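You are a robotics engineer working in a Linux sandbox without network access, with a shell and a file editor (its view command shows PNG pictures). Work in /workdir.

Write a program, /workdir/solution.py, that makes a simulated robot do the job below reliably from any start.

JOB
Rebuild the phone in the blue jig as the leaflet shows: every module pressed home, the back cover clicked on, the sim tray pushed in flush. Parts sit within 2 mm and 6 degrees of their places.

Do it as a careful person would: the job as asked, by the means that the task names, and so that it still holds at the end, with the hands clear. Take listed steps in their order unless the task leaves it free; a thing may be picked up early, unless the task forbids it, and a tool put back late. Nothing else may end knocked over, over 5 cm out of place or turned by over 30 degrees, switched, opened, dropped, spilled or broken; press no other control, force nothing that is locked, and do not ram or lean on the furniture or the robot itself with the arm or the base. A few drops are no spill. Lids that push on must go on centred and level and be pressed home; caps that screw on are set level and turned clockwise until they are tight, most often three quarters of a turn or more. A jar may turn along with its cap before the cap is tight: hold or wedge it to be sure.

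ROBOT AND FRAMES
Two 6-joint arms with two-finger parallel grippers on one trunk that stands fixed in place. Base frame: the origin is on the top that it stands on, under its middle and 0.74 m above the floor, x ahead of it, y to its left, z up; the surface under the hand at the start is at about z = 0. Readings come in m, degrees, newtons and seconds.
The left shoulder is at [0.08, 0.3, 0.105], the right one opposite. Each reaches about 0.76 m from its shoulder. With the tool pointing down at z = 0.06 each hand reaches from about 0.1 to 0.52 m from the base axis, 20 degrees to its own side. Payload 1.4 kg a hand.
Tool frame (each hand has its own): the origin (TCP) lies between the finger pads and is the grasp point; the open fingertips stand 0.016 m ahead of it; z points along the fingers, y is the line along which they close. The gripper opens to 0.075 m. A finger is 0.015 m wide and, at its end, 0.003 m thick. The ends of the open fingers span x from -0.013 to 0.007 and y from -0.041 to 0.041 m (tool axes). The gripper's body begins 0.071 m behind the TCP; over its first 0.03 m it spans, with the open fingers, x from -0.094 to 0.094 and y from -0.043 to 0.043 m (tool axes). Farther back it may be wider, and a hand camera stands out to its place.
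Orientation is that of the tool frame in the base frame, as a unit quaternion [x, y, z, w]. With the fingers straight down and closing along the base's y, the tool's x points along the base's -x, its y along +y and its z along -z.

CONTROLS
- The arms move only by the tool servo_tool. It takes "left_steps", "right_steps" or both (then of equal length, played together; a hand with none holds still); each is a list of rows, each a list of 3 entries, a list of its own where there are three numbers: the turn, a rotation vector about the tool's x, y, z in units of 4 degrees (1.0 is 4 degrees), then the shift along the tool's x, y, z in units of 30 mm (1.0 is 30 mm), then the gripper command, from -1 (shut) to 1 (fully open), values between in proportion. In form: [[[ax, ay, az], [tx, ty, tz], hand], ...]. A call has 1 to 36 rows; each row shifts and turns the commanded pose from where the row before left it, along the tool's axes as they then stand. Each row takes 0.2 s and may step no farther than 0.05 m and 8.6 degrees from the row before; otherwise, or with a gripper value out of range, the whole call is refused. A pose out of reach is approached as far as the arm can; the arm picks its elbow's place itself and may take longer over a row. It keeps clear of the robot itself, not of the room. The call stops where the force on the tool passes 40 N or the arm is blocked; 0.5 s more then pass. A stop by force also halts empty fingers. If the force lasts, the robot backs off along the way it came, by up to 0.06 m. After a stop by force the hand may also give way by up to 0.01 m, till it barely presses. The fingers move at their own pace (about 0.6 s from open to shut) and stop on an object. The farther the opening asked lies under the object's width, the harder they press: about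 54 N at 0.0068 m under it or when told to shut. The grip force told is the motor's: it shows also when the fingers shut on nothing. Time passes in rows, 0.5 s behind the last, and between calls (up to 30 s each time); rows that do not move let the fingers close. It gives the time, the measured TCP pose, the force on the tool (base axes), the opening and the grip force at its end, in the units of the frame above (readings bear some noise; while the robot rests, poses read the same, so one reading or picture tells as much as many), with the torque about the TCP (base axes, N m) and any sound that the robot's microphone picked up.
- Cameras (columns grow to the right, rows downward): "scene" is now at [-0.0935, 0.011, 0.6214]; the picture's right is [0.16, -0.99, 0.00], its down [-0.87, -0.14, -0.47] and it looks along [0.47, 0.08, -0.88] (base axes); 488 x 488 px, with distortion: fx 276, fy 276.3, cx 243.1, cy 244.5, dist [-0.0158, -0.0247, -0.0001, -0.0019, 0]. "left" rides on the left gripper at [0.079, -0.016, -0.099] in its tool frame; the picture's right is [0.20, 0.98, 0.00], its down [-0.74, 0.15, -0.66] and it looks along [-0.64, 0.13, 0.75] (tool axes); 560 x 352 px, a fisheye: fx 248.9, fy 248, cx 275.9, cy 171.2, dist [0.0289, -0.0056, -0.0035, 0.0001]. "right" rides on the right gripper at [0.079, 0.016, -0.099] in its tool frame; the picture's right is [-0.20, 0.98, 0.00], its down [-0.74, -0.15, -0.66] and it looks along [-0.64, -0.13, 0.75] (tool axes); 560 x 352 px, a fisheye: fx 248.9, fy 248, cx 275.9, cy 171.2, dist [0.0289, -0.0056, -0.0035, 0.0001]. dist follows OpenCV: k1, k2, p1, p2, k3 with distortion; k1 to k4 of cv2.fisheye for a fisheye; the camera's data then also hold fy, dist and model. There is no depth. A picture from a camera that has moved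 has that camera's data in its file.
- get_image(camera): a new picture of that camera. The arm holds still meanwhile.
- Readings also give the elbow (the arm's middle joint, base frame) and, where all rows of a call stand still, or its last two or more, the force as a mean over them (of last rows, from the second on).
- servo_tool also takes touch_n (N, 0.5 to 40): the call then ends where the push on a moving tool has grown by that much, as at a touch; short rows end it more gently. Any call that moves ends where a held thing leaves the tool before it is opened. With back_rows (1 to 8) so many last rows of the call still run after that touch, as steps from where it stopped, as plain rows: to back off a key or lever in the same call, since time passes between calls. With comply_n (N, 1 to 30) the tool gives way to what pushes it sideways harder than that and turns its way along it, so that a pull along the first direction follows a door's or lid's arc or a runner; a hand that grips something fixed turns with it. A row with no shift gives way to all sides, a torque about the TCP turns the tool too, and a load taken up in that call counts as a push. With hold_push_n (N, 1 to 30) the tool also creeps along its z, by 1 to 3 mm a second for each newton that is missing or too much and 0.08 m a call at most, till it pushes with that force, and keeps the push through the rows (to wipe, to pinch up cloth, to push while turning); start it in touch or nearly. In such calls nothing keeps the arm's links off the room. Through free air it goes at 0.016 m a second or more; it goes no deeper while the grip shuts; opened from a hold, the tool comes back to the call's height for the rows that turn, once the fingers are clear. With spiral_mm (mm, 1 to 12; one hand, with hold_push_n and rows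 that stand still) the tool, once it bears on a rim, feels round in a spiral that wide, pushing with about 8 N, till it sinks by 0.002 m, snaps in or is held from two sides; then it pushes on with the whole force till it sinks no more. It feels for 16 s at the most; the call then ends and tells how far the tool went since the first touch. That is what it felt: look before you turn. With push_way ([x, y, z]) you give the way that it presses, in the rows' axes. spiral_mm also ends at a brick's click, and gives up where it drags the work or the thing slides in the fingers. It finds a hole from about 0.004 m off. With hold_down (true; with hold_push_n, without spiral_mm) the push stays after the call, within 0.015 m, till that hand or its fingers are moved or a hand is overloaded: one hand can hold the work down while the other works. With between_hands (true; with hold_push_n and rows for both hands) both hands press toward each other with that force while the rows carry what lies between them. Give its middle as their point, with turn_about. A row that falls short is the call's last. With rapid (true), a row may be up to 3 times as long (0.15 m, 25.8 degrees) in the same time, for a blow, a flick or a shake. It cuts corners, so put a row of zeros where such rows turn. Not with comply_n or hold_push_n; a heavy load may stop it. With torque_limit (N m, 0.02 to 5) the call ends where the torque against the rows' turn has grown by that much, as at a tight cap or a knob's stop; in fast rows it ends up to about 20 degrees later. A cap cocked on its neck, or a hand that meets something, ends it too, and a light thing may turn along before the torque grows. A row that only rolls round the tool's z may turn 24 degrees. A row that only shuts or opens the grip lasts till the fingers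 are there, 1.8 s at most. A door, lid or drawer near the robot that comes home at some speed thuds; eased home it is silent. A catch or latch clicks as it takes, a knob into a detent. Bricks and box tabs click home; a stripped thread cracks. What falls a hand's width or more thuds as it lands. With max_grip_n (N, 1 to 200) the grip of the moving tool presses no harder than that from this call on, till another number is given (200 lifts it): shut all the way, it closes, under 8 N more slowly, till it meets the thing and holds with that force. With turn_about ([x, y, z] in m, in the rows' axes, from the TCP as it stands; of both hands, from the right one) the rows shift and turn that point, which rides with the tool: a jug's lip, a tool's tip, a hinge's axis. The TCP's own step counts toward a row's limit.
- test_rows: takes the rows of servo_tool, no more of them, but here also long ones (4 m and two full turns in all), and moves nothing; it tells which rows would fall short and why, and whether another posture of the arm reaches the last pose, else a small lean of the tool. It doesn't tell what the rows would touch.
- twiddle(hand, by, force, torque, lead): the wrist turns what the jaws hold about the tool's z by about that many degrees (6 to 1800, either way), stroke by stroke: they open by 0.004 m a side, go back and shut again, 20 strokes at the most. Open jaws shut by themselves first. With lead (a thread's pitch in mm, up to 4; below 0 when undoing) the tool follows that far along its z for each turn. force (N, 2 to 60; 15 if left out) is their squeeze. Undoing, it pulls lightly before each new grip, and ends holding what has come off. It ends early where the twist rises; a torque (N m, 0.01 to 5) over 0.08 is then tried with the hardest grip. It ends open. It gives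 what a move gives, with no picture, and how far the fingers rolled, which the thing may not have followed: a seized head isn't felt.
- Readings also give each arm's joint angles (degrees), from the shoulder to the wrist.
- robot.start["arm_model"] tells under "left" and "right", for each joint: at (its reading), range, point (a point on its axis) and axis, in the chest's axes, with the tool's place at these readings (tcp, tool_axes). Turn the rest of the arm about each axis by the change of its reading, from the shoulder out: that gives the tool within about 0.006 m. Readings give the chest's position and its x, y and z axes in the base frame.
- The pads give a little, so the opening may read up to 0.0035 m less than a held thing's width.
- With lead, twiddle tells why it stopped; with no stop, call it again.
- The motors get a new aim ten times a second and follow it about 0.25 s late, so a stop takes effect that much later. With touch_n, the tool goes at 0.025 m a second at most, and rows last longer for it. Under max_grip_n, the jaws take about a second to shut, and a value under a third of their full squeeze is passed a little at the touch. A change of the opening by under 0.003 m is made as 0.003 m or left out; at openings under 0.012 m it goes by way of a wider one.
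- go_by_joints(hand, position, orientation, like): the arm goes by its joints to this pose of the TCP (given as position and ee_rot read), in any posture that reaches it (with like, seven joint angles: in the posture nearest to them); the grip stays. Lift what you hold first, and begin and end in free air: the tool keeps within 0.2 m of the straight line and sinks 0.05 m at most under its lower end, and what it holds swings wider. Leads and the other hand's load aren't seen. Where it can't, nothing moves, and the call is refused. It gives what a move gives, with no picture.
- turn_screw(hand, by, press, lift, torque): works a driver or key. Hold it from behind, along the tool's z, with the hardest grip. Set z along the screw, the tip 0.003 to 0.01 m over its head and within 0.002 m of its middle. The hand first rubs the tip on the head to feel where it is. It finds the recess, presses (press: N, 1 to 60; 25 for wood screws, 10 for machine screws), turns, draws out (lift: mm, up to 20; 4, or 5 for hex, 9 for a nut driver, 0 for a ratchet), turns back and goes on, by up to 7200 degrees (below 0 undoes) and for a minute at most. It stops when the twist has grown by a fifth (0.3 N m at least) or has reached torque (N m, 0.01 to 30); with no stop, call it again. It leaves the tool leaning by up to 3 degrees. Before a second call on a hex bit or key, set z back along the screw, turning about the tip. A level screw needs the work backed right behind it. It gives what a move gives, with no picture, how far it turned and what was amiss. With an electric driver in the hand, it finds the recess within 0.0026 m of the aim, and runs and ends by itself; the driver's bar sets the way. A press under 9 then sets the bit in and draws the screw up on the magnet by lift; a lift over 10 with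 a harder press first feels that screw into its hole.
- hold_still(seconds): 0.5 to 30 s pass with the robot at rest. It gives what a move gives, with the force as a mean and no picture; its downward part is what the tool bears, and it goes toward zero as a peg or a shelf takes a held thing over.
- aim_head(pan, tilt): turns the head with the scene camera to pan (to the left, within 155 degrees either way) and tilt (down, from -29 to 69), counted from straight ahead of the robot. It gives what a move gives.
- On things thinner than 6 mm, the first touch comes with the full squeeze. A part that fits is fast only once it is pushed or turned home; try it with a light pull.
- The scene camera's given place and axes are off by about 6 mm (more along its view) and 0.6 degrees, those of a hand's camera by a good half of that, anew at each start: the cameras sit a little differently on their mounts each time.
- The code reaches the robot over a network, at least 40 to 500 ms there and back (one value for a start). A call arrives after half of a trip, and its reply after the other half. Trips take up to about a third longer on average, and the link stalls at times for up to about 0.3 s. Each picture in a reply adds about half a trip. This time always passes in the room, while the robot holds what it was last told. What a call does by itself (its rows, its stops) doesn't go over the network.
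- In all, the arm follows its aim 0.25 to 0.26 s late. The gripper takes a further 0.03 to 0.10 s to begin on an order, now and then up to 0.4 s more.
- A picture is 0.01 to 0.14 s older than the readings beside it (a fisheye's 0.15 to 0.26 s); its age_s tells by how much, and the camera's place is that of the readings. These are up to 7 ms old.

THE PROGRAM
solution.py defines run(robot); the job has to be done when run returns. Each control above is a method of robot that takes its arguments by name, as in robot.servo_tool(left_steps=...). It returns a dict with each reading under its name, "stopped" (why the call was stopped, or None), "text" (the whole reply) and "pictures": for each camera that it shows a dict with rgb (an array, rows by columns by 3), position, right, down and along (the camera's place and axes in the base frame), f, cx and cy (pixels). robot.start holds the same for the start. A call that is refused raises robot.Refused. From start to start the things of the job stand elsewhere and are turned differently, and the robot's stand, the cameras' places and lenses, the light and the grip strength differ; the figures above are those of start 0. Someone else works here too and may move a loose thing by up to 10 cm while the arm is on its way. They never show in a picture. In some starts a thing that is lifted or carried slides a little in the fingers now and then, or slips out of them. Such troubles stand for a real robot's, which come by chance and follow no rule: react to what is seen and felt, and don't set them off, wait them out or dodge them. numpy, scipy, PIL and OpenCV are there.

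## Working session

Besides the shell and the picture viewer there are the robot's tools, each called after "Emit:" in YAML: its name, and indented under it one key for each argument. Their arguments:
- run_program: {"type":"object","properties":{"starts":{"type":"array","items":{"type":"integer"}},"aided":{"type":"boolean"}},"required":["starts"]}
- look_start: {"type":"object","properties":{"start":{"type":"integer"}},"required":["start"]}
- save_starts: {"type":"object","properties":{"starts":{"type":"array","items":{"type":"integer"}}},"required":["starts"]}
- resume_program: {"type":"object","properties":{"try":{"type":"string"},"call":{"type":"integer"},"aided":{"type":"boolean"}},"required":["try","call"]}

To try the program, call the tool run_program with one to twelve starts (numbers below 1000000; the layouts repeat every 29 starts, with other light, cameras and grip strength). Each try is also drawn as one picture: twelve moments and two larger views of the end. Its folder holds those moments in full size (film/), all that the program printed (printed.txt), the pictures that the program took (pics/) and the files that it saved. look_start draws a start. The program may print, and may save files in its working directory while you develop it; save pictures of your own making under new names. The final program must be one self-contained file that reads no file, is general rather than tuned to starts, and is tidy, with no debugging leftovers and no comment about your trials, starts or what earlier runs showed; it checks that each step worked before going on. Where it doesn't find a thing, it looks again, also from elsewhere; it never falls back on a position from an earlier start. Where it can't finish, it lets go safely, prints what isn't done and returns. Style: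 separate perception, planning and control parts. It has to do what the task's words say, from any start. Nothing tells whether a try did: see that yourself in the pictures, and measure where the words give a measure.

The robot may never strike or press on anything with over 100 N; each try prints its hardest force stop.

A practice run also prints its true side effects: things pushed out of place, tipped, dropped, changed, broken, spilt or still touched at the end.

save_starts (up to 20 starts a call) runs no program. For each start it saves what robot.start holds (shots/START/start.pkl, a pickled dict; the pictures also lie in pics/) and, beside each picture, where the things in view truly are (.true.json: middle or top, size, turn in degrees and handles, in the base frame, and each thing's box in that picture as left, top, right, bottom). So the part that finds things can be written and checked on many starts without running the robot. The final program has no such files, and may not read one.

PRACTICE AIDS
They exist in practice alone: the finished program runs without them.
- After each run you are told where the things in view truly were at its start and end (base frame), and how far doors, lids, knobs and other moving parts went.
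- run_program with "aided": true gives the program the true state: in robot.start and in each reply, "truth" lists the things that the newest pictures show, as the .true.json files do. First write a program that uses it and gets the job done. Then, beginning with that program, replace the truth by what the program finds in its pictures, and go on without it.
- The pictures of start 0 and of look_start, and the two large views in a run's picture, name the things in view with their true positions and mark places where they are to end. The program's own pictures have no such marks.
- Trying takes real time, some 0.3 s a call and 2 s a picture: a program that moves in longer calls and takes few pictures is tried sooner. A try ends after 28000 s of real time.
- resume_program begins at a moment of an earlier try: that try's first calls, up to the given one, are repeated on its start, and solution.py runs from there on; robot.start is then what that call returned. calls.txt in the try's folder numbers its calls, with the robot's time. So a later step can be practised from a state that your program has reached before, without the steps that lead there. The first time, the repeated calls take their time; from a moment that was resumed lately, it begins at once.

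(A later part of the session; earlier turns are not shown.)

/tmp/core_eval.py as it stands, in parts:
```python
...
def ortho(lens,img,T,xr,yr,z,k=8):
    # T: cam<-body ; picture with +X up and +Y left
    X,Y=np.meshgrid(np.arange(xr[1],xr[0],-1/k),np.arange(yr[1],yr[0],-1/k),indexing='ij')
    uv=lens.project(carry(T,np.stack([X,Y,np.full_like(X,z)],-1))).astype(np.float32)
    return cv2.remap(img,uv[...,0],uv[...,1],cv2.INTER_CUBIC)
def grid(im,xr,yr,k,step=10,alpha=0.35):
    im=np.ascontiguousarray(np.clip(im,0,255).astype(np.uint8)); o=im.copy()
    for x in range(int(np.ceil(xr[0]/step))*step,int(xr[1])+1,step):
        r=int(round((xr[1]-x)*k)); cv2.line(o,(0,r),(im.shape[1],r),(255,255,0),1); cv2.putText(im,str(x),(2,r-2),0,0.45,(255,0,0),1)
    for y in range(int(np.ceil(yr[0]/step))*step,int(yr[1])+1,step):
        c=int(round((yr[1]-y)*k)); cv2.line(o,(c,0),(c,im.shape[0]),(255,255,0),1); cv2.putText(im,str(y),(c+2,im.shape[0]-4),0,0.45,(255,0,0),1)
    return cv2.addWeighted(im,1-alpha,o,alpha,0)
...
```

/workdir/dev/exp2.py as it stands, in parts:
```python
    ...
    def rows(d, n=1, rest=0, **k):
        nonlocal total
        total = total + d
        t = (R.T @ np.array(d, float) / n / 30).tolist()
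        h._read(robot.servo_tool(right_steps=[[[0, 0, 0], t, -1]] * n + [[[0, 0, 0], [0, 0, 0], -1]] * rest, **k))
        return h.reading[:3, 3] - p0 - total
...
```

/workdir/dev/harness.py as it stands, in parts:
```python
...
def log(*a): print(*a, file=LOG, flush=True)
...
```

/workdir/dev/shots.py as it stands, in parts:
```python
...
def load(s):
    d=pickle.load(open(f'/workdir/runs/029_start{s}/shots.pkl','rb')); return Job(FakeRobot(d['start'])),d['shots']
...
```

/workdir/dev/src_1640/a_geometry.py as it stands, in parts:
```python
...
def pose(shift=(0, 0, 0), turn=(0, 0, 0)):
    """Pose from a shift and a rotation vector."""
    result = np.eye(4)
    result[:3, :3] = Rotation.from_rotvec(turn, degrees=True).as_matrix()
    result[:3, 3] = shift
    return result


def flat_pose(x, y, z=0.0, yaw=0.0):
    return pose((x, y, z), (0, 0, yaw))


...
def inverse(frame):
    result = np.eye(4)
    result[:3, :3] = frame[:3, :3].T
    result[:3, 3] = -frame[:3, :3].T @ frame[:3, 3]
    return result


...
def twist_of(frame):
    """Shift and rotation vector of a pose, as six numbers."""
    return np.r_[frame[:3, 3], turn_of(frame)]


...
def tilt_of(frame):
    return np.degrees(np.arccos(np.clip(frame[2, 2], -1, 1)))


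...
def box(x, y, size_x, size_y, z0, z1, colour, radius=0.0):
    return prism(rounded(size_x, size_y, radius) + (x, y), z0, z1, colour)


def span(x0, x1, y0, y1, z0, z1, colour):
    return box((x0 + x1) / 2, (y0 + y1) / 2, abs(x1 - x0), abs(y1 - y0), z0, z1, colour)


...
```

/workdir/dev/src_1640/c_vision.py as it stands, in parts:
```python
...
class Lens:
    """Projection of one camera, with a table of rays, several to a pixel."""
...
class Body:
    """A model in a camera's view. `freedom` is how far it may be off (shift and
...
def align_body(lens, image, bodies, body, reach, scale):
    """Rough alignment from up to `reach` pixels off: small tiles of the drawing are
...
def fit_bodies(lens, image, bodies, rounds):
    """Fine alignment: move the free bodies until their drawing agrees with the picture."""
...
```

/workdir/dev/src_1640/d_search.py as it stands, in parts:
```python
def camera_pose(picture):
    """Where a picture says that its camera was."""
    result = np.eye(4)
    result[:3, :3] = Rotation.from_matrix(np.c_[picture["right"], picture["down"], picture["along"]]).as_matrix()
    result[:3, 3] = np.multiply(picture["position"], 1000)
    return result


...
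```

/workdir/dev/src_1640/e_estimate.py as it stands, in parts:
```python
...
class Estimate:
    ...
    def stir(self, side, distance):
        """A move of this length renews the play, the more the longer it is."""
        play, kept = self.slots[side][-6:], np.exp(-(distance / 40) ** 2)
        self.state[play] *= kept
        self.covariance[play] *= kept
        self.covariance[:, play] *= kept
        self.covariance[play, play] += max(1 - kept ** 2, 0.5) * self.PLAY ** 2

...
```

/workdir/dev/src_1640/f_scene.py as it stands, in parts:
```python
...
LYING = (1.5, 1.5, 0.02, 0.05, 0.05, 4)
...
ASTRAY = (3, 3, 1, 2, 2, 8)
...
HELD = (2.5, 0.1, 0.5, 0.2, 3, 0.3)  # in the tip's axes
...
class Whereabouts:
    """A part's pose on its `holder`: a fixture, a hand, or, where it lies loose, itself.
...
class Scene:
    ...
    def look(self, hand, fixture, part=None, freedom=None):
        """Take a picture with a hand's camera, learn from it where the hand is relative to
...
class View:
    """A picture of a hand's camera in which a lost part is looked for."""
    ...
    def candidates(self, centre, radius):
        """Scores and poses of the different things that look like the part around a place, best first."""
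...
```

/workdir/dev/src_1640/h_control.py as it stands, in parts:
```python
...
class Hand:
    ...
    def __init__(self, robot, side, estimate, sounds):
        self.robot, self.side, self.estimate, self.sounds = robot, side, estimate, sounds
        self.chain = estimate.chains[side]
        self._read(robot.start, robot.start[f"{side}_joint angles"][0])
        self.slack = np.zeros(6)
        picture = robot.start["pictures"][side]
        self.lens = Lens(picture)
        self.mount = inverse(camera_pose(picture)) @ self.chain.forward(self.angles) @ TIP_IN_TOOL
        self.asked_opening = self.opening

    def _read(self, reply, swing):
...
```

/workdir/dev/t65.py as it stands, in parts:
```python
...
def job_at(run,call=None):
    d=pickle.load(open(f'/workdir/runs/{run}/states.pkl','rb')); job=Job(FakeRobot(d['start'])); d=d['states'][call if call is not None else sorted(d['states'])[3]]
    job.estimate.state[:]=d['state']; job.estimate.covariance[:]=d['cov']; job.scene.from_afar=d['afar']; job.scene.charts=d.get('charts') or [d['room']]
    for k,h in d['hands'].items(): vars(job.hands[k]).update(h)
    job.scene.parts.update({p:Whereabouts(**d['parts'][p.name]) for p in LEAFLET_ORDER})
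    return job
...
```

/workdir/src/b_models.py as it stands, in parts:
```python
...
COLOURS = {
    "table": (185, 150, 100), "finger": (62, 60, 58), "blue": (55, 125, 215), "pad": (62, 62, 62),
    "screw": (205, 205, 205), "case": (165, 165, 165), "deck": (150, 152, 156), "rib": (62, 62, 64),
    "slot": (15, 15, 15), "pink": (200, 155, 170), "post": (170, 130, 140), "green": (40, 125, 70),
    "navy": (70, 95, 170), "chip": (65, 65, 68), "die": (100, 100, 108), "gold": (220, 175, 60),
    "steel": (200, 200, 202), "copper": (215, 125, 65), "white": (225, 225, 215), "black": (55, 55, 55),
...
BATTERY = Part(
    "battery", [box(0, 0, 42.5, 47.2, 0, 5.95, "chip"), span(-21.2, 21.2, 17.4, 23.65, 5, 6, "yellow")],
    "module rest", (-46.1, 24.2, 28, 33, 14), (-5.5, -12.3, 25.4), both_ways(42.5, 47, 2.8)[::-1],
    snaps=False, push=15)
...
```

View /tmp/b.png

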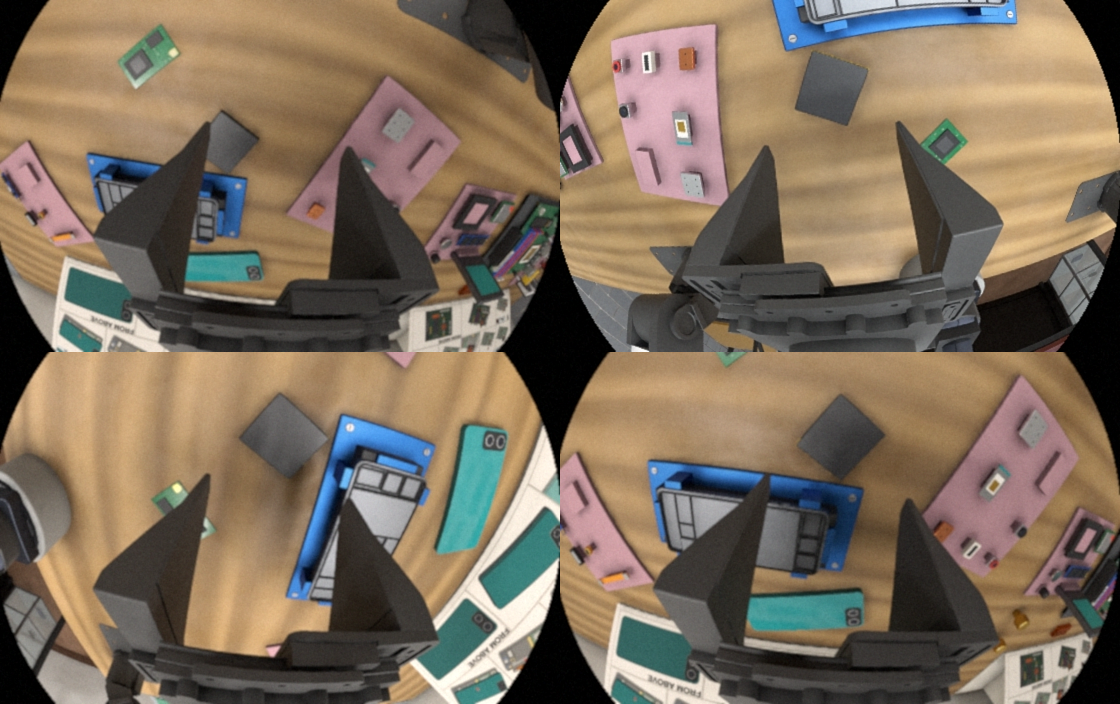

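```bash
cd /workdir; grep -l "View(" dev/*.py; cat dev/t79.py 2>/dev/null | head -40; cat src/d_search.py | sed -n 1,162p
```

```text
dev/final_1430.py
dev/t61.py
from t75 import *
part=next(p for p in LEAFLET_ORDER if sys.argv[2] in p.name)
def ray_of(l,fr):
    seat=l['anchor']@flat_pose(*part.seat); B=[Body(l['S'],l['anchor']),l['mask']]
    sub=Body(part.solids,seat,fr); ok=measure(l['lens'],l['img'],B+[sub],sub)
    eye=inverse(seat)[:3,3]; p=carry(inverse(seat)@sub.pose,(0,0,part.top))
    return p,(p-eye)/np.linalg.norm(p-eye),ok
def meet(rays):
    A=[np.eye(3)-np.outer(d,d) for p,d,_ in rays]
    return np.linalg.solve(sum(A),sum(a@p for a,(p,d,_) in zip(A,rays)))-(0,0,part.top)
for tag,tilt,ls in sets(sys.argv[1],part.name):
    if len(sys.argv)>3 and tilt==0 and hash(tag)%3: continue
    txt=''
    for fr in (ASTRAY,LANDED):
        R=[ray_of(l,fr) for l in ls]
        txt+=' '.join('%5.2f'%meet(R[:n])[2] for n in (2,3,4))+' xy%5.1f%5.1f ok%d| '%(*meet(R)[:2],sum(r[2] for r in R))
    print('%-7s'%tag,'%2d'%tilt,txt,flush=True)


def camera_pose(picture):
    """Where a picture says that its camera was."""
    result = np.eye(4)
    result[:3, :3] = Rotation.from_matrix(np.c_[picture["right"], picture["down"], picture["along"]]).as_matrix()
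    result[:3, 3] = np.multiply(picture["position"], 1000)
    return result


def top_view(lens, image, camera, area, height, cell):
    """The picture laid onto a level plane: rows run along y, columns along x."""
    x, y = np.meshgrid(np.arange(area[0], area[1], cell), np.arange(area[2], area[3], cell))
    points = carry(inverse(camera), np.stack([x, y, np.full(x.shape, height)], -1))
    pixels = lens.project(points).astype(np.float32)
    inside = cv2.remap(lens.usable.astype(np.uint8), pixels, None, cv2.INTER_NEAREST) * (points[..., 2] > 0)
    return cv2.remap(image, pixels, None, cv2.INTER_LINEAR, borderMode=cv2.BORDER_REPLICATE), inside > 0, pixels


def top_drawing(solids, cell):
    """A model seen from straight above, in the layout of `top_view`, and where it has features."""
    radius = max(np.linalg.norm(solid.points[:, :2], axis=1).max() for solid in solids)
    half, distance = int(radius / cell) + 6, 5000.0
    lens = Lens({"f": distance / cell, "fy": distance / cell, "cx": half, "cy": half, "dist": np.zeros(5),
                 "model": "plain", "rgb": np.empty((2 * half + 1, 2 * half + 1))})
    drawing = Drawing(lens, [Body(solids, pose((0, 0, distance), (180, 0, 0)))], (slice(0, 2 * half + 1),) * 2)
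    return drawing.paint()[::-1], grow(drawing.share([0])[::-1] > 0, 3)


def propose_places(lens, image, camera, solids, area, height, cell, count):
    """Likeliest places (x, y, yaw) of a model lying level in an area, best first."""
    drawn, outline = top_drawing(solids, cell)
    half = len(drawn) // 2
    wider = np.add(area, np.multiply([-1, 1, -1, 1], half * cell))
    seen, inside, _ = top_view(lens, image, camera, wider, height, cell)
    seen, drawn = texture(seen, 1, 6.0) * inside[..., None], texture(drawn, 1, 6.0) * outline[..., None]
    energy, own = (seen ** 2).sum(-1), (drawn ** 2).sum()
    yaws = np.linspace(-180, 180, 4 * max(6, half // 2), endpoint=False)
    scores = []
    for yaw in yaws:
        turn = cv2.getRotationMatrix2D((half, half), -yaw, 1)
        tile, shape = (cv2.warpAffine(layer, turn, outline.shape) for layer in (drawn, outline.astype(np.float32)))
        power = cv2.matchTemplate(energy, shape, cv2.TM_CCORR).clip(0)
        scores.append(cv2.matchTemplate(seen, tile, cv2.TM_CCORR) / np.sqrt(own * (power + 0.2 * own)))
    scores, places, near = np.array(scores), [], max(2, half // 4)
    for _ in range(count):
        turn, row, column = np.unravel_index(scores.argmax(), scores.shape)
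        places.append((area[0] + column * cell, area[2] + row * cell, yaws[turn], scores.max()))
        similar = abs(wrap(yaws - yaws[turn])) < 50
        scores[similar, max(row - near, 0):row + near, max(column - near, 0):column + near] = -1
    return places


def tones(colours):
    """Brightness and two hues, on a logarithmic scale."""
    return np.log(np.float32(colours) + 15) @ np.float32([[1 / 3, 1, 0.5], [1 / 3, -1, 0.5], [1 / 3, 0, -1]])


class Backdrop:
    """A picture set against a drawing of all that is known to be there. It tells
    for each pixel how much likelier it is to show a face of some other colour."""

    OWN_SPREAD = np.float32([0.14, 0.035, 0.04])
    OTHER_SPREAD = np.float32([0.2, 0.055, 0.07])
    SHADES = {True: (0.7, 1.0, 1.35), False: (0.3, 0.45, 0.7)}
    GLARES = (0, 25, 60, 130)
    CHANCE = 4.0

    def __init__(self, lens, image, bodies):
        whole = slice(0, lens.height), slice(0, lens.width)
        drawing = Drawing(lens, bodies, whole)
        self.lens, self.seen, self.known = lens, tones(image), {}
        self.visible = visible_area(lens, drawing, bodies, whole, 2)
        self.nearness = drawing.nearness[::lens.FINE, ::lens.FINE]
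        patch = np.where(self.visible, drawing.patch[::lens.FINE, ::lens.FINE], -1)
        gain = np.median(image[patch == 0], 0) / COLOURS["table"]
        usual = colours = drawing.colours * gain
        light = np.ones(patch.shape + (1,), np.float32)
        for _ in range(2):
            found = np.array([np.median(np.vstack([(image / light)[patch == index], *[colour] * 9]), 0)
                              for index, colour in enumerate(usual)])
            level = (found.sum(1, keepdims=True) / usual.sum(1, keepdims=True)).clip(0.5, 1.6)
            colours = found.clip(0.82 * level * usual, 1.22 * level * usual)
            drawn = soften(drawing.paint(colours), 0.9)
            apart = self.seen - tones(drawn * light)
            weight = self.visible * np.exp(-((apart / (0.5, 0.06, 0.06)) ** 2).sum(-1) / 2).astype(np.float32)
            light = light * np.exp(soften(weight * apart[..., 0], 20) / (soften(weight, 20) + 0.01))[..., None]
        self.light, expected = light * gain, tones(drawn * light)
        self.strange = np.float32((image + 20) * ((gain * COLOURS["table"] + 20) / (drawn + 20)) ** 0.7 - 20)
        likeness = []
        for shift in product((-2, 0, 2), repeat=2):
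            apart = self.seen - np.roll(expected, shift, (0, 1))
            apart[..., 0] /= np.where(apart[..., 0] < 0, 2, 1)
            likeness.append(self._density(apart, self.OWN_SPREAD))
        self.likeness = np.log(np.max(likeness, 0) + self.CHANCE)

    @staticmethod
    def _density(apart, spread):
        return np.exp(-np.square(apart / spread).sum(-1) / 2) / spread.prod() / 15.7

    def odds(self, colour, upward):
        """For each pixel, the log odds that it shows a face of this colour that looks up, or sideways."""
        if (colour, upward) not in self.known:
            looks = [((np.multiply(COLOURS[colour], shade) + glare) * self.light).clip(0, 255)
                     for shade in self.SHADES[upward] for glare in self.GLARES]
            density = np.mean([self._density(self.seen - tones(look), self.OTHER_SPREAD) for look in looks], 0)
            odds = np.log(density + self.CHANCE / 4) - self.likeness + 0.7
            self.known[colour, upward] = np.float32(self.visible * odds)
        return self.known[colour, upward]

    def salience(self, solids):
        return np.max([self.odds(solid.colour, upward) for solid in solids for upward in (True, False)], 0)

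    def spots(self, camera, part, area, count):
        """Pixels around which there is a blot of a part's colours and about its size, best first."""
        radius = np.sqrt(part.size[0] * part.size[1]) / 2
        seen, inside, pixels = top_view(self.lens, self.salience(part.solids).clip(0), camera, area, 15, radius / 4)
        blots = soften(seen * inside, 2.5) - 0.8 * soften(seen * inside, 7)
        peaks = np.argwhere((blots == cv2.dilate(blots, np.ones((7, 7), np.uint8))) & (blots > 0.03))
        return [pixels[tuple(peak)] for peak in sorted(peaks, key=lambda peak: -blots[tuple(peak)])[:count]]

    def guesses(self, camera, part, spot):
        """For each way of lying, the pose near a pixel that suits the picture best, with a score."""
        column, row = spot.round().astype(int).clip(3)
        ray = camera[:3, :3] @ self.lens.rays(spot)
        distance = 1 / max(self.nearness[row - 3:row + 4, column - 3:column + 4].max(), -ray[2] / camera[2, 3])
        extent = part.size.max() * self.lens.focal[0] / distance
        scale = max(1, int(extent / 22))
        lens, reach, maps = self.lens.reduced(scale), int(0.4 * extent / scale) + 2, {}
        found = []
        for lie in part.lies:
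            period = part.symmetry if abs(lie[2, 2]) > 0.5 else 360
            middle = camera[:3, 3] + ray * (distance + (lie @ part.centre)[2, 3] / ray[2])
            options = []
            for yaw in np.arange(0, period, 15):
                place = flat_pose(*middle, yaw) @ at_height(lie @ part.centre, 0) @ inverse(part.centre)
                bodies = [Body(part.solids, inverse(camera) @ place)]
                window = window_of(lens, bodies, 1)
                if min(side.stop - side.start for side in window) < 3:
                    continue
                drawing, scores = Drawing(lens, bodies, window, inverse(camera)[:3, 2]), 0
                for face in {key[1:3] for key in drawing.keys[1:]}:
                    if face not in maps:
                        odds = self.odds(*face)[:lens.height * scale, :lens.width * scale]
                        odds = cv2.resize(odds, (lens.width, lens.height), interpolation=cv2.INTER_AREA)
                        maps[face] = np.pad(odds, reach)
                    share = drawing.coarse(np.array([key[1:3] == face for key in drawing.keys])[drawing.patch])
                    area = maps[face][tuple(slice(side.start, side.stop + 2 * reach) for side in window)]
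                    scores = scores + cv2.matchTemplate(area, share, cv2.TM_CCORR)
                _, score, _, shift = cv2.minMaxLoc(np.float32(scores))
                other = camera[:3, :3] @ self.lens.rays(spot + (np.array(shift) - reach) * scale)
                options.append((score * (scale * distance / self.lens.focal[0]) ** 2,
                                pose((middle[2] - camera[2, 3]) * (other / other[2] - ray / ray[2])) @ place))
            found += sorted(options, key=lambda option: -option[0])[:1]
        return found

    def spill(self, bodies):
        """How much of the last body's main colour is around it: little for a thing, much for a patch of one."""
        window = window_of(self.lens, bodies[-1:], 8)
        inside = Drawing(self.lens, bodies, window).share([len(bodies) - 1]) > 0.2
        around = grow(inside, 5) & ~grow(inside, 2)
        return self.salience(bodies[-1].solids[:1])[window][around].clip(0).sum() / (around.sum() + 1)
```

```bash
cd /workdir; cat dev/t61.py | head -40; grep -n "def weigh_markings" -A28 src/c_vision.py; grep -n "def weigh_evidence" -A32 src/c_vision.py; grep -n "def measure" -A22 src/c_vision.py; grep -n "def yaw_of" -A6 src/a_geometry.py
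```

```text
from shots import *
res={}
for s in map(int,sys.argv[1:]):
    job,shots=load(s); groups={}
    for x in shots:
        if x['truth'] is not None: groups.setdefault(x['part'],[]).append(x)
    for name,xs in groups.items():
        views=[]; cands=[]; t=time.time()
        for x in xs:
            hand,part,im=setup(job,x); S=job.scene; S.parts[part]=Whereabouts(part.name,np.eye(4))
            v=View(S,hand,part); views.append(v)
            c=v.candidates(x['centre'],30+part.size.max()/2 if x['kind']=='near' else 130)
            cands.append([(sc,pl,(v.rate(pl),v.notes)[1]) for sc,pl in c[:4]])
        G=[pl for c in cands for sc,pl,n in c if np.linalg.norm((pl[:3,3]-xs[-1]['truth'][0])[:2])<45]
        rows=[(g,[(v.rate(g)[0],v.notes) for v in views]) for g in G]
        res[s,name]=dict(kinds=[x['kind'] for x in xs],truth=xs[-1]['truth'],cands=cands,rows=rows,t=time.time()-t,centre=part.centre)
        pickle.dump(res,open('resc%s.pkl'%sys.argv[1],'wb'))
350:def weigh_markings(lens, image, bodies):
351-    """Whether the markings inside the last body's outline show in the picture: above zero
352-    if they do, below if they do not, and zero if the model has none on this side."""
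353-    window = window_of(lens, bodies[-1:], 3)
354-    drawing = Drawing(lens, bodies, window)
355-    inside = ~grow(drawing.share([len(bodies) - 1]) < 0.9, 2) & visible_area(lens, drawing, bodies, window, 2)
356-    inside = np.float32(inside)[..., None]
357-    seen, drawn = ((layer - soften(layer * inside, 2.5) / (soften(inside, 2.5)[..., None] + 1e-6)) * inside
358-                   for layer in (np.log(soften(picture, 0.6) + 20) for picture in (image[window], drawing.paint())))
359-    strength = (drawn ** 2).sum()
360-    agreement = (seen * drawn).sum() / (np.sqrt((seen ** 2).sum() * strength) + 1e-9)
361-    return (agreement - 0.3) * strength / (strength + 0.1)
362-
363-
364-def measure(lens, image, bodies, subject):
365-    """Fit one body among others to a picture. Returns whether it is there."""
366-    if max(subject.freedom[:2]) > 2:
367-        align_body(lens, image, bodies, subject, 7, 1)
368-    fit_bodies(lens, image, bodies, 6)
369-    subject.evidence = weigh_evidence(lens, image, bodies, subject)
370-    return subject.match > 0.45 and subject.evidence > 0.1
334:def weigh_evidence(lens, image, bodies, body):
335-    """How much better the picture agrees with the models' own colours with this body than without."""
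336-    window = window_of(lens, [body], 8)
337-    if min(part.stop - part.start for part in window) < 8:
338-        return 0.0
339-    drawings = [Drawing(lens, group, window) for group in (bodies, [other for other in bodies if other is not body])]
340-    area = grow(drawings[0].share([[other is body for other in bodies].index(True)]) > 0.5, 2)
341-    area &= visible_area(lens, drawings[0], bodies, window, 1)
342-    if area.sum() < 40:
343-        return 0.0
344-    seen, *drawn = (texture(picture, 1, 4.0)[area].ravel()
345-                    for picture in [image[window]] + [soften(drawing.paint(), 0.7) for drawing in drawings])
346-    present, absent = (seen @ one / (np.linalg.norm(seen) * np.linalg.norm(one) + 1e-9) for one in drawn)
347-    return float(present - max(absent, 0))
348-
349-
350-def weigh_markings(lens, image, bodies):
351-    """Whether the markings inside the last body's outline show in the picture: above zero
352-    if they do, below if they do not, and zero if the model has none on this side."""
353-    window = window_of(lens, bodies[-1:], 3)
354-    drawing = Drawing(lens, bodies, window)
355-    inside = ~grow(drawing.share([len(bodies) - 1]) < 0.9, 2) & visible_area(lens, drawing, bodies, window, 2)
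356-    inside = np.float32(inside)[..., None]
357-    seen, drawn = ((layer - soften(layer * inside, 2.5) / (soften(inside, 2.5)[..., None] + 1e-6)) * inside
358-                   for layer in (np.log(soften(picture, 0.6) + 20) for picture in (image[window], drawing.paint())))
359-    strength = (drawn ** 2).sum()
360-    agreement = (seen * drawn).sum() / (np.sqrt((seen ** 2).sum() * strength) + 1e-9)
361-    return (agreement - 0.3) * strength / (strength + 0.1)
362-
363-
364-def measure(lens, image, bodies, subject):
365-    """Fit one body among others to a picture. Returns whether it is there."""
366-    if max(subject.freedom[:2]) > 2:
364:def measure(lens, image, bodies, subject):
365-    """Fit one body among others to a picture. Returns whether it is there."""
366-    if max(subject.freedom[:2]) > 2:
367-        align_body(lens, image, bodies, subject, 7, 1)
368-    fit_bodies(lens, image, bodies, 6)
369-    subject.evidence = weigh_evidence(lens, image, bodies, subject)
370-    return subject.match > 0.45 and subject.evidence > 0.1
61:def yaw_of(frame):
62-    return np.degrees(np.arctan2(frame[1, 0] - frame[0, 1], frame[0, 0] + frame[1, 1]))
63-
64-
65-def tilt_of(frame):
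66-    return np.degrees(np.arccos(np.clip(frame[2, 2], -1, 1)))
67-
```

```bash
cd /workdir; grep -n "pick battery" -A14 runs/046_start232/log.txt | cut -c1-120 | head -24; cat dev/pic.py | head -20
```

```text
659:== @387 pick battery right yaw 90 pitch 0 cost 2.3 wall 720
660-   #388 servo right rows 14  t=460.5 F=[0.3, -0.2, -1.0] op=55.2 gf=0.0 
661-   #389 picture 92 right
662-L92 mod m0.84 s2.0 jump [1.  0.  0.7] tip [-44.6  24.7  52.4] | m0.91 e0.70 px2216 rel [-0.1  0.4  0.  -0.  -0.   0.
663-   #390 servo right rows 2  t=462.1 F=[0.5, -0.2, 1.2] op=55.2 gf=0.0 
664-   #391 picture 93 right
665-L93 mod m0.83 s1.2 jump [-0.3 -0.1  0.2] tip [-46.2  24.6  26. ] | m0.89 e0.66 px2569 rel [-0.1  0.4  0.   0.  -0.  
666-   #392 servo right rows 3  t=463.8 F=[0.5, 0.5, 0.0] op=55.2 gf=0.1 
667-   #393 picture 94 right
668-L94 mod m0.83 s1.7 jump [ 0.4 -0.2 -0.1] tip [-45.   23.8  16.6] | m0.86 e0.63 px2734 rel [-0.1  0.4  0.  -0.  -0.  
669-   #394 servo right rows 2  t=465.2 F=[0.3, 0.5, 0.4] op=55.2 gf=0.1 
670-   #395 picture 95 right
671-L95 mod m0.83 s0.8 jump [-0.   0.1 -0.1] tip [-45.8  23.9  17. ] | m0.86 e0.63 px2734 rel [-0.1  0.4  0.  -0.  -0.  
672-   #396 servo right rows 4 {'max_grip_n': 15.0} t=467.1 F=[-0.5, -0.9, 0.3] op=41.8 gf=14.8 
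673-held off [ 0.32 -0.   -0.69 -0.   -0.2  -0.  ]
# pic.py RUN:N ... : the N-th pictures of a run (as numbered in log.txt), upright, side by side
import sys, pickle, numpy as np, cv2
sys.path.insert(0,'/workdir/dev')
from view import mont
out=[]; cache={}
cols=int(sys.argv[1]); k=float(sys.argv[2])
for a in sys.argv[3:]:
    run,ns=a.split(':')
    if run not in cache: cache[run]=pickle.load(open('/workdir/runs/%s/rec.pkl'%run,'rb'))
    d=cache[run]; pics=[(kk['camera'],r) for n,kk,r in d['rec'] if n=='get_image']
    for n in ns.split(','):
        cam,r=pics[int(n)-1-d.get('first_pic',0)]; im=r['pictures'][cam]['rgb']
        im=np.ascontiguousarray(im if cam=='scene' else im[::-1,::-1])
        out.append(cv2.putText(cv2.copyMakeBorder(im[:352] if cam!='scene' else im[60:412],0,0,0,560-im.shape[1],cv2.BORDER_CONSTANT),n,(3,14),0,0.5,(255,255,0)))
mont(out,cols,'/workdir/pics/a.png',k)
```

```bash
cd /workdir; cat > dev/t93.py <<'E'
from t65 import *
import pickle
out=[]
for run in ('046_start232','046_start233','046_start235','046_start238','046_start240','046_start243'):
    rec=pickle.load(open(f'/workdir/runs/{run}/rec.pkl','rb'))['rec']
    L=open(f'/workdir/runs/{run}/log.txt').read().split('\n'); i=next(k for k,l in enumerate(L) if 'pick battery' in l)
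    n=int([l for l in L[i:] if ' picture ' in l][1].split('#')[1].split()[0])
    name,k,r=rec[n-1]; assert name=='get_image',name
    pic=r['pictures'][k['camera']]; lens=Lens(pic); cam=camera_pose(pic); im=np.float32(pic['rgb'])
    t=next(t for t in r['truth'] if t['name']=='phone battery')
    P=flat_pose(*np.array(t['centre'][:2])*1000,14,t['yaw']+90); b=Body(BATTERY.solids,inverse(cam)@P,(10,10,3,3,3,6))
    align_body(lens,im,[b],b,40,2); align_body(lens,im,[b],b,6,1); fit_bodies(lens,im,[b],8)
    out.append(grid(ortho(lens,im,b.pose,(-28,28),(-28,28),6,7),(-28,28),(-28,28),7,alpha=0.2))
cv2.imwrite('/tmp/c.png',np.vstack([np.hstack(out[:3]),np.hstack(out[3:])])[...,::-1])
E
cd dev; OMP_NUM_THREADS=1 python t93.py
```

```text
(no output)
```

View /tmp/c.png

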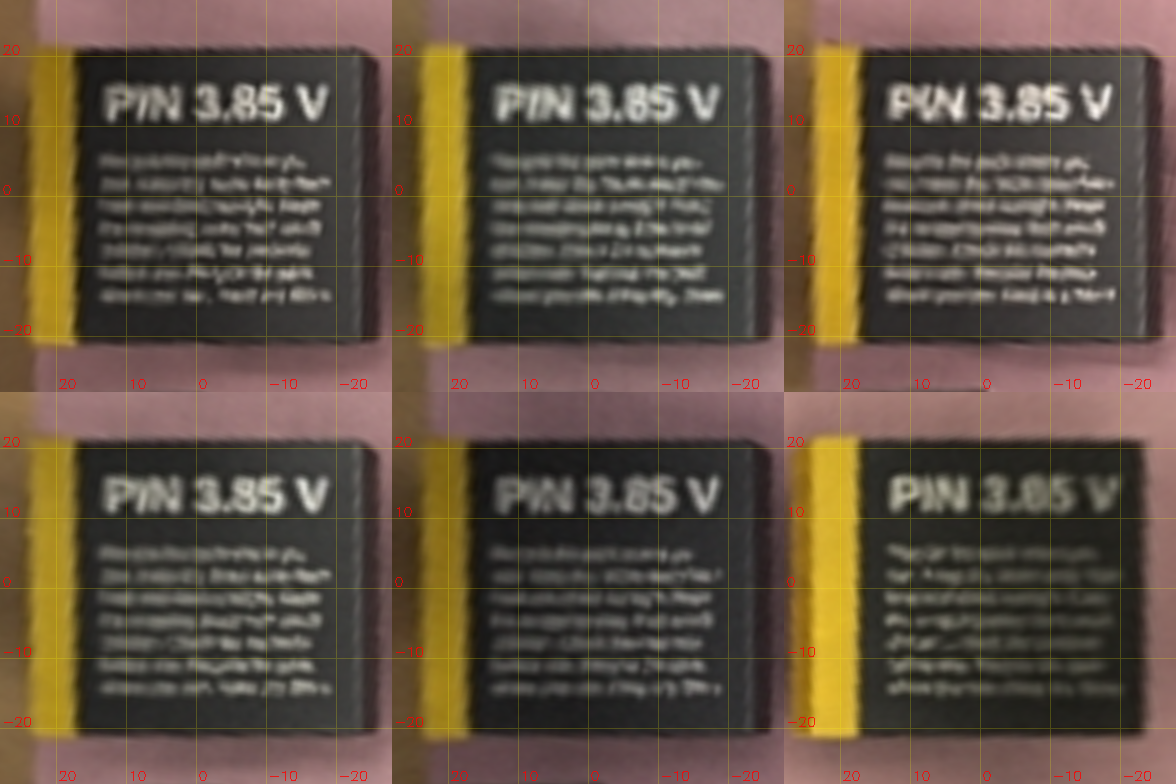

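```bash
cd /workdir; cat > dev/t94.py <<'E'
from t65 import *
import pickle
plain=list(BATTERY.solids)
COLOURS['print']=(125,125,122)
labelled=plain+[span(10.7,15.9,-18.6,13.3,5,6,"print"),span(-15.4,6,-16.5,14,5,6,"die")]
for run in sys.argv[1:]:
    D=pickle.load(open(f'/workdir/runs/{run}/states.pkl','rb'))['states']; rec=pickle.load(open(f'/workdir/runs/{run}/rec.pkl','rb'))['rec']
    L=open(f'/workdir/runs/{run}/log.txt').read().split('\n')
    for i,l in enumerate(L):
        if not (l.startswith('== @') and 'confirm battery' in l): continue
        call=int(l.split('@')[1].split()[0]); n=int(next(x for x in L[i:] if ' picture ' in x).split('#')[1].split()[0])
        job=job_at(run,max(c for c in D if c<=call)); name,k,r=rec[n-1]; hand=job.hands[k['camera']]; hand._read(r,r[hand.side+'_joint angles'][0])
        hand.picture=lambda: np.float32(r['pictures'][hand.side]['rgb'])
        t=next(t for t in r['truth'] if t['name']=='phone battery'); c=np.array(t['centre'])*1000; txt=''
        for sol in (plain,labelled):
            BATTERY.solids=sol; v=View(job.scene,hand,BATTERY); C=v.candidates(c,35)
            up=max([0]+[s for s,p in C if tilt_of(p)<45]); dn=max([0]+[s for s,p in C if tilt_of(p)>135])
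            txt+=' up %.2f down %.2f |'%(up,dn)
        print(run,n,'tilt',t['tilt'],txt,flush=True)
E
cd dev; OMP_NUM_THREADS=1 python t94.py 049_start274 049_start270 > /tmp/o1 & OMP_NUM_THREADS=1 python t94.py 049_start271; wait; cat /tmp/o1
```

```text
Traceback (most recent call last):
  File "/workdir/dev/t94.py", line 12, in <module>
    job=job_at(run,max(c for c in D if c<=call)); name,k,r=rec[n-1]; hand=job.hands[k['camera']]; hand._read(r,r[hand.side+'_joint angles'][0])
                                                                                                               ~^^^^^^^^^^^^^^^^^^^^^^^^^^^
KeyError: 'left_joint angles'
Traceback (most recent call last):
  File "/workdir/dev/t94.py", line 12, in <module>
    job=job_at(run,max(c for c in D if c<=call)); name,k,r=rec[n-1]; hand=job.hands[k['camera']]; hand._read(r,r[hand.side+'_joint angles'][0])
                                                                                                               ~^^^^^^^^^^^^^^^^^^^^^^^^^^^
KeyError: 'left_joint angles'
```

```bash
cd /workdir/dev; sed -i "s/hand._read(r,r\[hand.side+'_joint angles'\]\[0\])/q=next(x[2] for x in rec[n-1::-1] if x[0]=='servo_tool' and hand.side+'_steps' in x[1]); hand._read(q,q[hand.side+'_joint angles'][0])/" t94.py; (OMP_NUM_THREADS=1 python t94.py 049_start274 049_start270 > /tmp/o1 2>&1 &  OMP_NUM_THREADS=1 python t94.py 049_start271; wait); cat /tmp/o1
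```

```text
049_start271 25 tilt 180  up 1.68 down 1.74 | up 1.49 down 1.74 |
049_start271 56 tilt 180  up 1.74 down 1.77 | up 1.59 down 1.82 |
049_start271 94 tilt 180  up 1.73 down 1.69 | up 1.57 down 1.69 |
049_start271 128 tilt 180  up 1.51 down 1.66 | up 1.33 down 1.66 |
049_start271 166 tilt 0  up 1.64 down 1.24 | up 1.81 down 1.25 |
049_start274 112 tilt 0  up 1.54 down 1.35 | up 1.79 down 1.36 |
049_start274 137 tilt 180  up 1.71 down 1.50 | up 1.52 down 1.51 |
049_start274 170 tilt 180  up 1.19 down 1.58 | up 1.06 down 1.56 |
049_start274 210 tilt 180  up 1.70 down 1.39 | up 1.50 down 1.39 |
049_start270 71 tilt 3  up 1.30 down 1.17 | up 1.46 down 1.17 |
049_start270 100 tilt 0  up 1.47 down 1.23 | up 1.53 down 1.23 |
049_start270 137 tilt 0  up 1.48 down 1.23 | up 1.51 down 1.23 |
```

```bash
cd /workdir/dev; python - <<'E'
s=open('t94.py').read()
s=s.replace("for run in sys.argv[1:]:","""COLOURS['print']=(150,150,146)
lined=plain+[span(10.7,15.9,-18.6,13.3,5,6,"print")]+[box(5-3.22*i,-1.3,1.7,30.5,5,6,"print") for i in range(7)]
for run in sys.argv[1:]:""").replace("(plain,labelled)","(lined,)")
open('t94.py','w').write(s)
E
(OMP_NUM_THREADS=1 python t94.py 049_start274 049_start270 > /tmp/o1 2>&1 &  OMP_NUM_THREADS=1 python t94.py 049_start271; wait); cat /tmp/o1
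```

```text
049_start271 25 tilt 180  up 1.24 down 1.74 |
049_start271 56 tilt 180  up 1.42 down 1.77 |
049_start271 94 tilt 180  up 1.39 down 1.69 |
049_start271 128 tilt 180  up 1.18 down 1.66 |
049_start271 166 tilt 0  up 1.94 down 1.24 |
049_start274 112 tilt 0  up 1.91 down 1.35 |
049_start274 137 tilt 180  up 1.35 down 1.50 |
049_start274 170 tilt 180  up 1.31 down 1.58 |
049_start274 210 tilt 180  up 1.31 down 1.39 |
049_start270 71 tilt 3  up 1.79 down 1.17 |
049_start270 100 tilt 0  up 1.88 down 1.23 |
049_start270 137 tilt 0  up 1.84 down 1.23 |
```

```bash
cd /workdir/dev; cat > t95.py <<'E'
from t65 import *
import pickle
plain=list(BATTERY.solids); COLOURS['print']=(150,150,146)
lined=plain+[span(10.7,15.9,-18.6,13.3,5,6,"print")]+[box(5-3.22*i,-1.3,1.7,30.5,5,6,"print") for i in range(7)]
for run in sys.argv[1:]:
    D=pickle.load(open(f'/workdir/runs/{run}/states.pkl','rb'))['states']; rec=pickle.load(open(f'/workdir/runs/{run}/rec.pkl','rb'))['rec']
    L=open(f'/workdir/runs/{run}/log.txt').read().split('\n'); phase=None; rows={}
    for i,l in enumerate(L):
        if l.startswith('== @'): phase=l.split()[2] if 'battery' in l else None
        if l.startswith('RESULT'): phase=None
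        if not(phase and ' picture ' in l and '| m' in L[i+1]): continue
        n=int(l.split('#')[1].split()[0]); name,k,r=rec[n-1]; out=[]
        for sol in (plain,lined):
            BATTERY.solids=sol
            job=job_at(run,max(c for c in D if c<n)); hand=job.hands[k['camera']]; S=job.scene
            q=next(x[2] for x in rec[n-1::-1] if x[0]=='servo_tool' and hand.side+'_steps' in x[1]); hand._read(q,q[hand.side+'_joint angles'][0])
            hand.picture=lambda: np.float32(r['pictures'][hand.side]['rgb'])
            w=S.parts[BATTERY]
            if w.holder in job.hands and hand.opening>48: S.parts[BATTERY]=w=Whereabouts('jig',flat_pose(*BATTERY.seat))
            held=w.holder in job.hands
            fr=abs(np.kron(np.eye(2),w.pose[:3,:3].T))@HELD if held else LYING if phase=='pick' else ASTRAY
            job.estimate.stir(hand.side,100)
            s=S.look(hand,'jig' if held else w.holder,BATTERY,fr); b=S.last[1][-1]
            out.append(np.r_[b.match,b.evidence,twist_of(inverse(w.pose)@s.part) if s.part is not None else [np.nan]*6])
        rows.setdefault((phase,held),[]).append(out)
    for key,v in rows.items():
        v=np.array(v); print(run[-3:],key[0][:7],int(key[1]),len(v),'plain',v[:,0].mean(0)[[0,1,2,3,4,7]].round(2),'lined',v[:,1].mean(0)[[0,1,2,3,4,7]].round(2),flush=True)
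E
(OMP_NUM_THREADS=1 python t95.py 046_start232 046_start233 046_start235 > /tmp/o1 2>&1 &  OMP_NUM_THREADS=1 python t95.py 046_start238 046_start240 046_start243; wait); cat /tmp/o1
```

```text
238 pick 0 3 plain [ 0.9   0.66 -0.24  0.34  0.    0.1 ] lined [ 0.8   0.85 -0.25  0.29 -0.    0.04]
238 lay_in 1 4 plain [0.73 0.34  nan  nan  nan  nan] lined [0.64 0.48  nan  nan  nan  nan]
238 lies_ho 0 6 plain [ 0.93  0.26  0.14 -0.15 -0.41  0.08] lined [ 0.82  0.39  0.09 -0.2  -0.29  0.04]
240 pick 0 3 plain [ 0.9   0.66 -0.15  0.12 -0.    0.1 ] lined [ 0.79  0.85 -0.18  0.07 -0.01  0.06]
240 lay_in 1 5 plain [0.76 0.38  nan  nan  nan  nan] lined [0.67 0.53  nan  nan  nan  nan]
240 lies_ho 0 6 plain [ 0.93  0.34 -0.25  0.01  0.    0.09] lined [ 0.81  0.44 -0.34 -0.2   0.   -0.13]
243 pick 0 4 plain [ 0.89  0.49 -0.35 -0.5  -0.02  0.02] lined [ 0.83  0.65 -0.33 -0.58 -0.02  0.01]
243 lay_in 1 5 plain [0.84 0.15  nan  nan  nan  nan] lined [0.77 0.26  nan  nan  nan  nan]
243 lies_ho 0 6 plain [ 0.89  0.26 -0.23  0.68 -0.8  -0.  ] lined [ 0.81  0.4  -0.26  0.45 -0.86  0.1 ]
232 pick 0 4 plain [ 0.88  0.65 -0.12  0.39  0.    0.12] lined [ 0.76  0.84 -0.13  0.33  0.    0.08]
232 lay_in 1 4 plain [0.71 0.39  nan  nan  nan  nan] lined [0.6 0.5 nan nan nan nan]
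232 lies_ho 0 6 plain [0.93 0.27 0.02 0.06 0.14 0.16] lined [ 0.85  0.37 -0.52 -0.09 -0.33  0.04]
233 pick 0 3 plain [ 0.9   0.66 -0.3   0.2   0.   -0.03] lined [ 0.8   0.85 -0.34  0.16  0.   -0.  ]
233 lay_in 1 6 plain [0.78 0.45  nan  nan  nan  nan] lined [0.69 0.6   nan  nan  nan  nan]
233 lies_ho 0 6 plain [ 0.92  0.26  0.02 -0.23 -0.56  0.52] lined [ 0.84  0.4  -0.27 -0.36 -1.06  0.09]
235 pick 0 3 plain [ 0.89  0.66 -0.31  0.26  0.    0.08] lined [ 0.78  0.84 -0.32  0.2   0.    0.  ]
235 lay_in 1 5 plain [0.74 0.38  nan  nan  nan  nan] lined [0.66 0.47  nan  nan  nan  nan]
235 lies_ho 0 6 plain [ 0.91  0.34  0.09 -0.02 -0.57  0.33] lined [ 0.82  0.48 -0.27 -0.3  -0.78  0.08]
```

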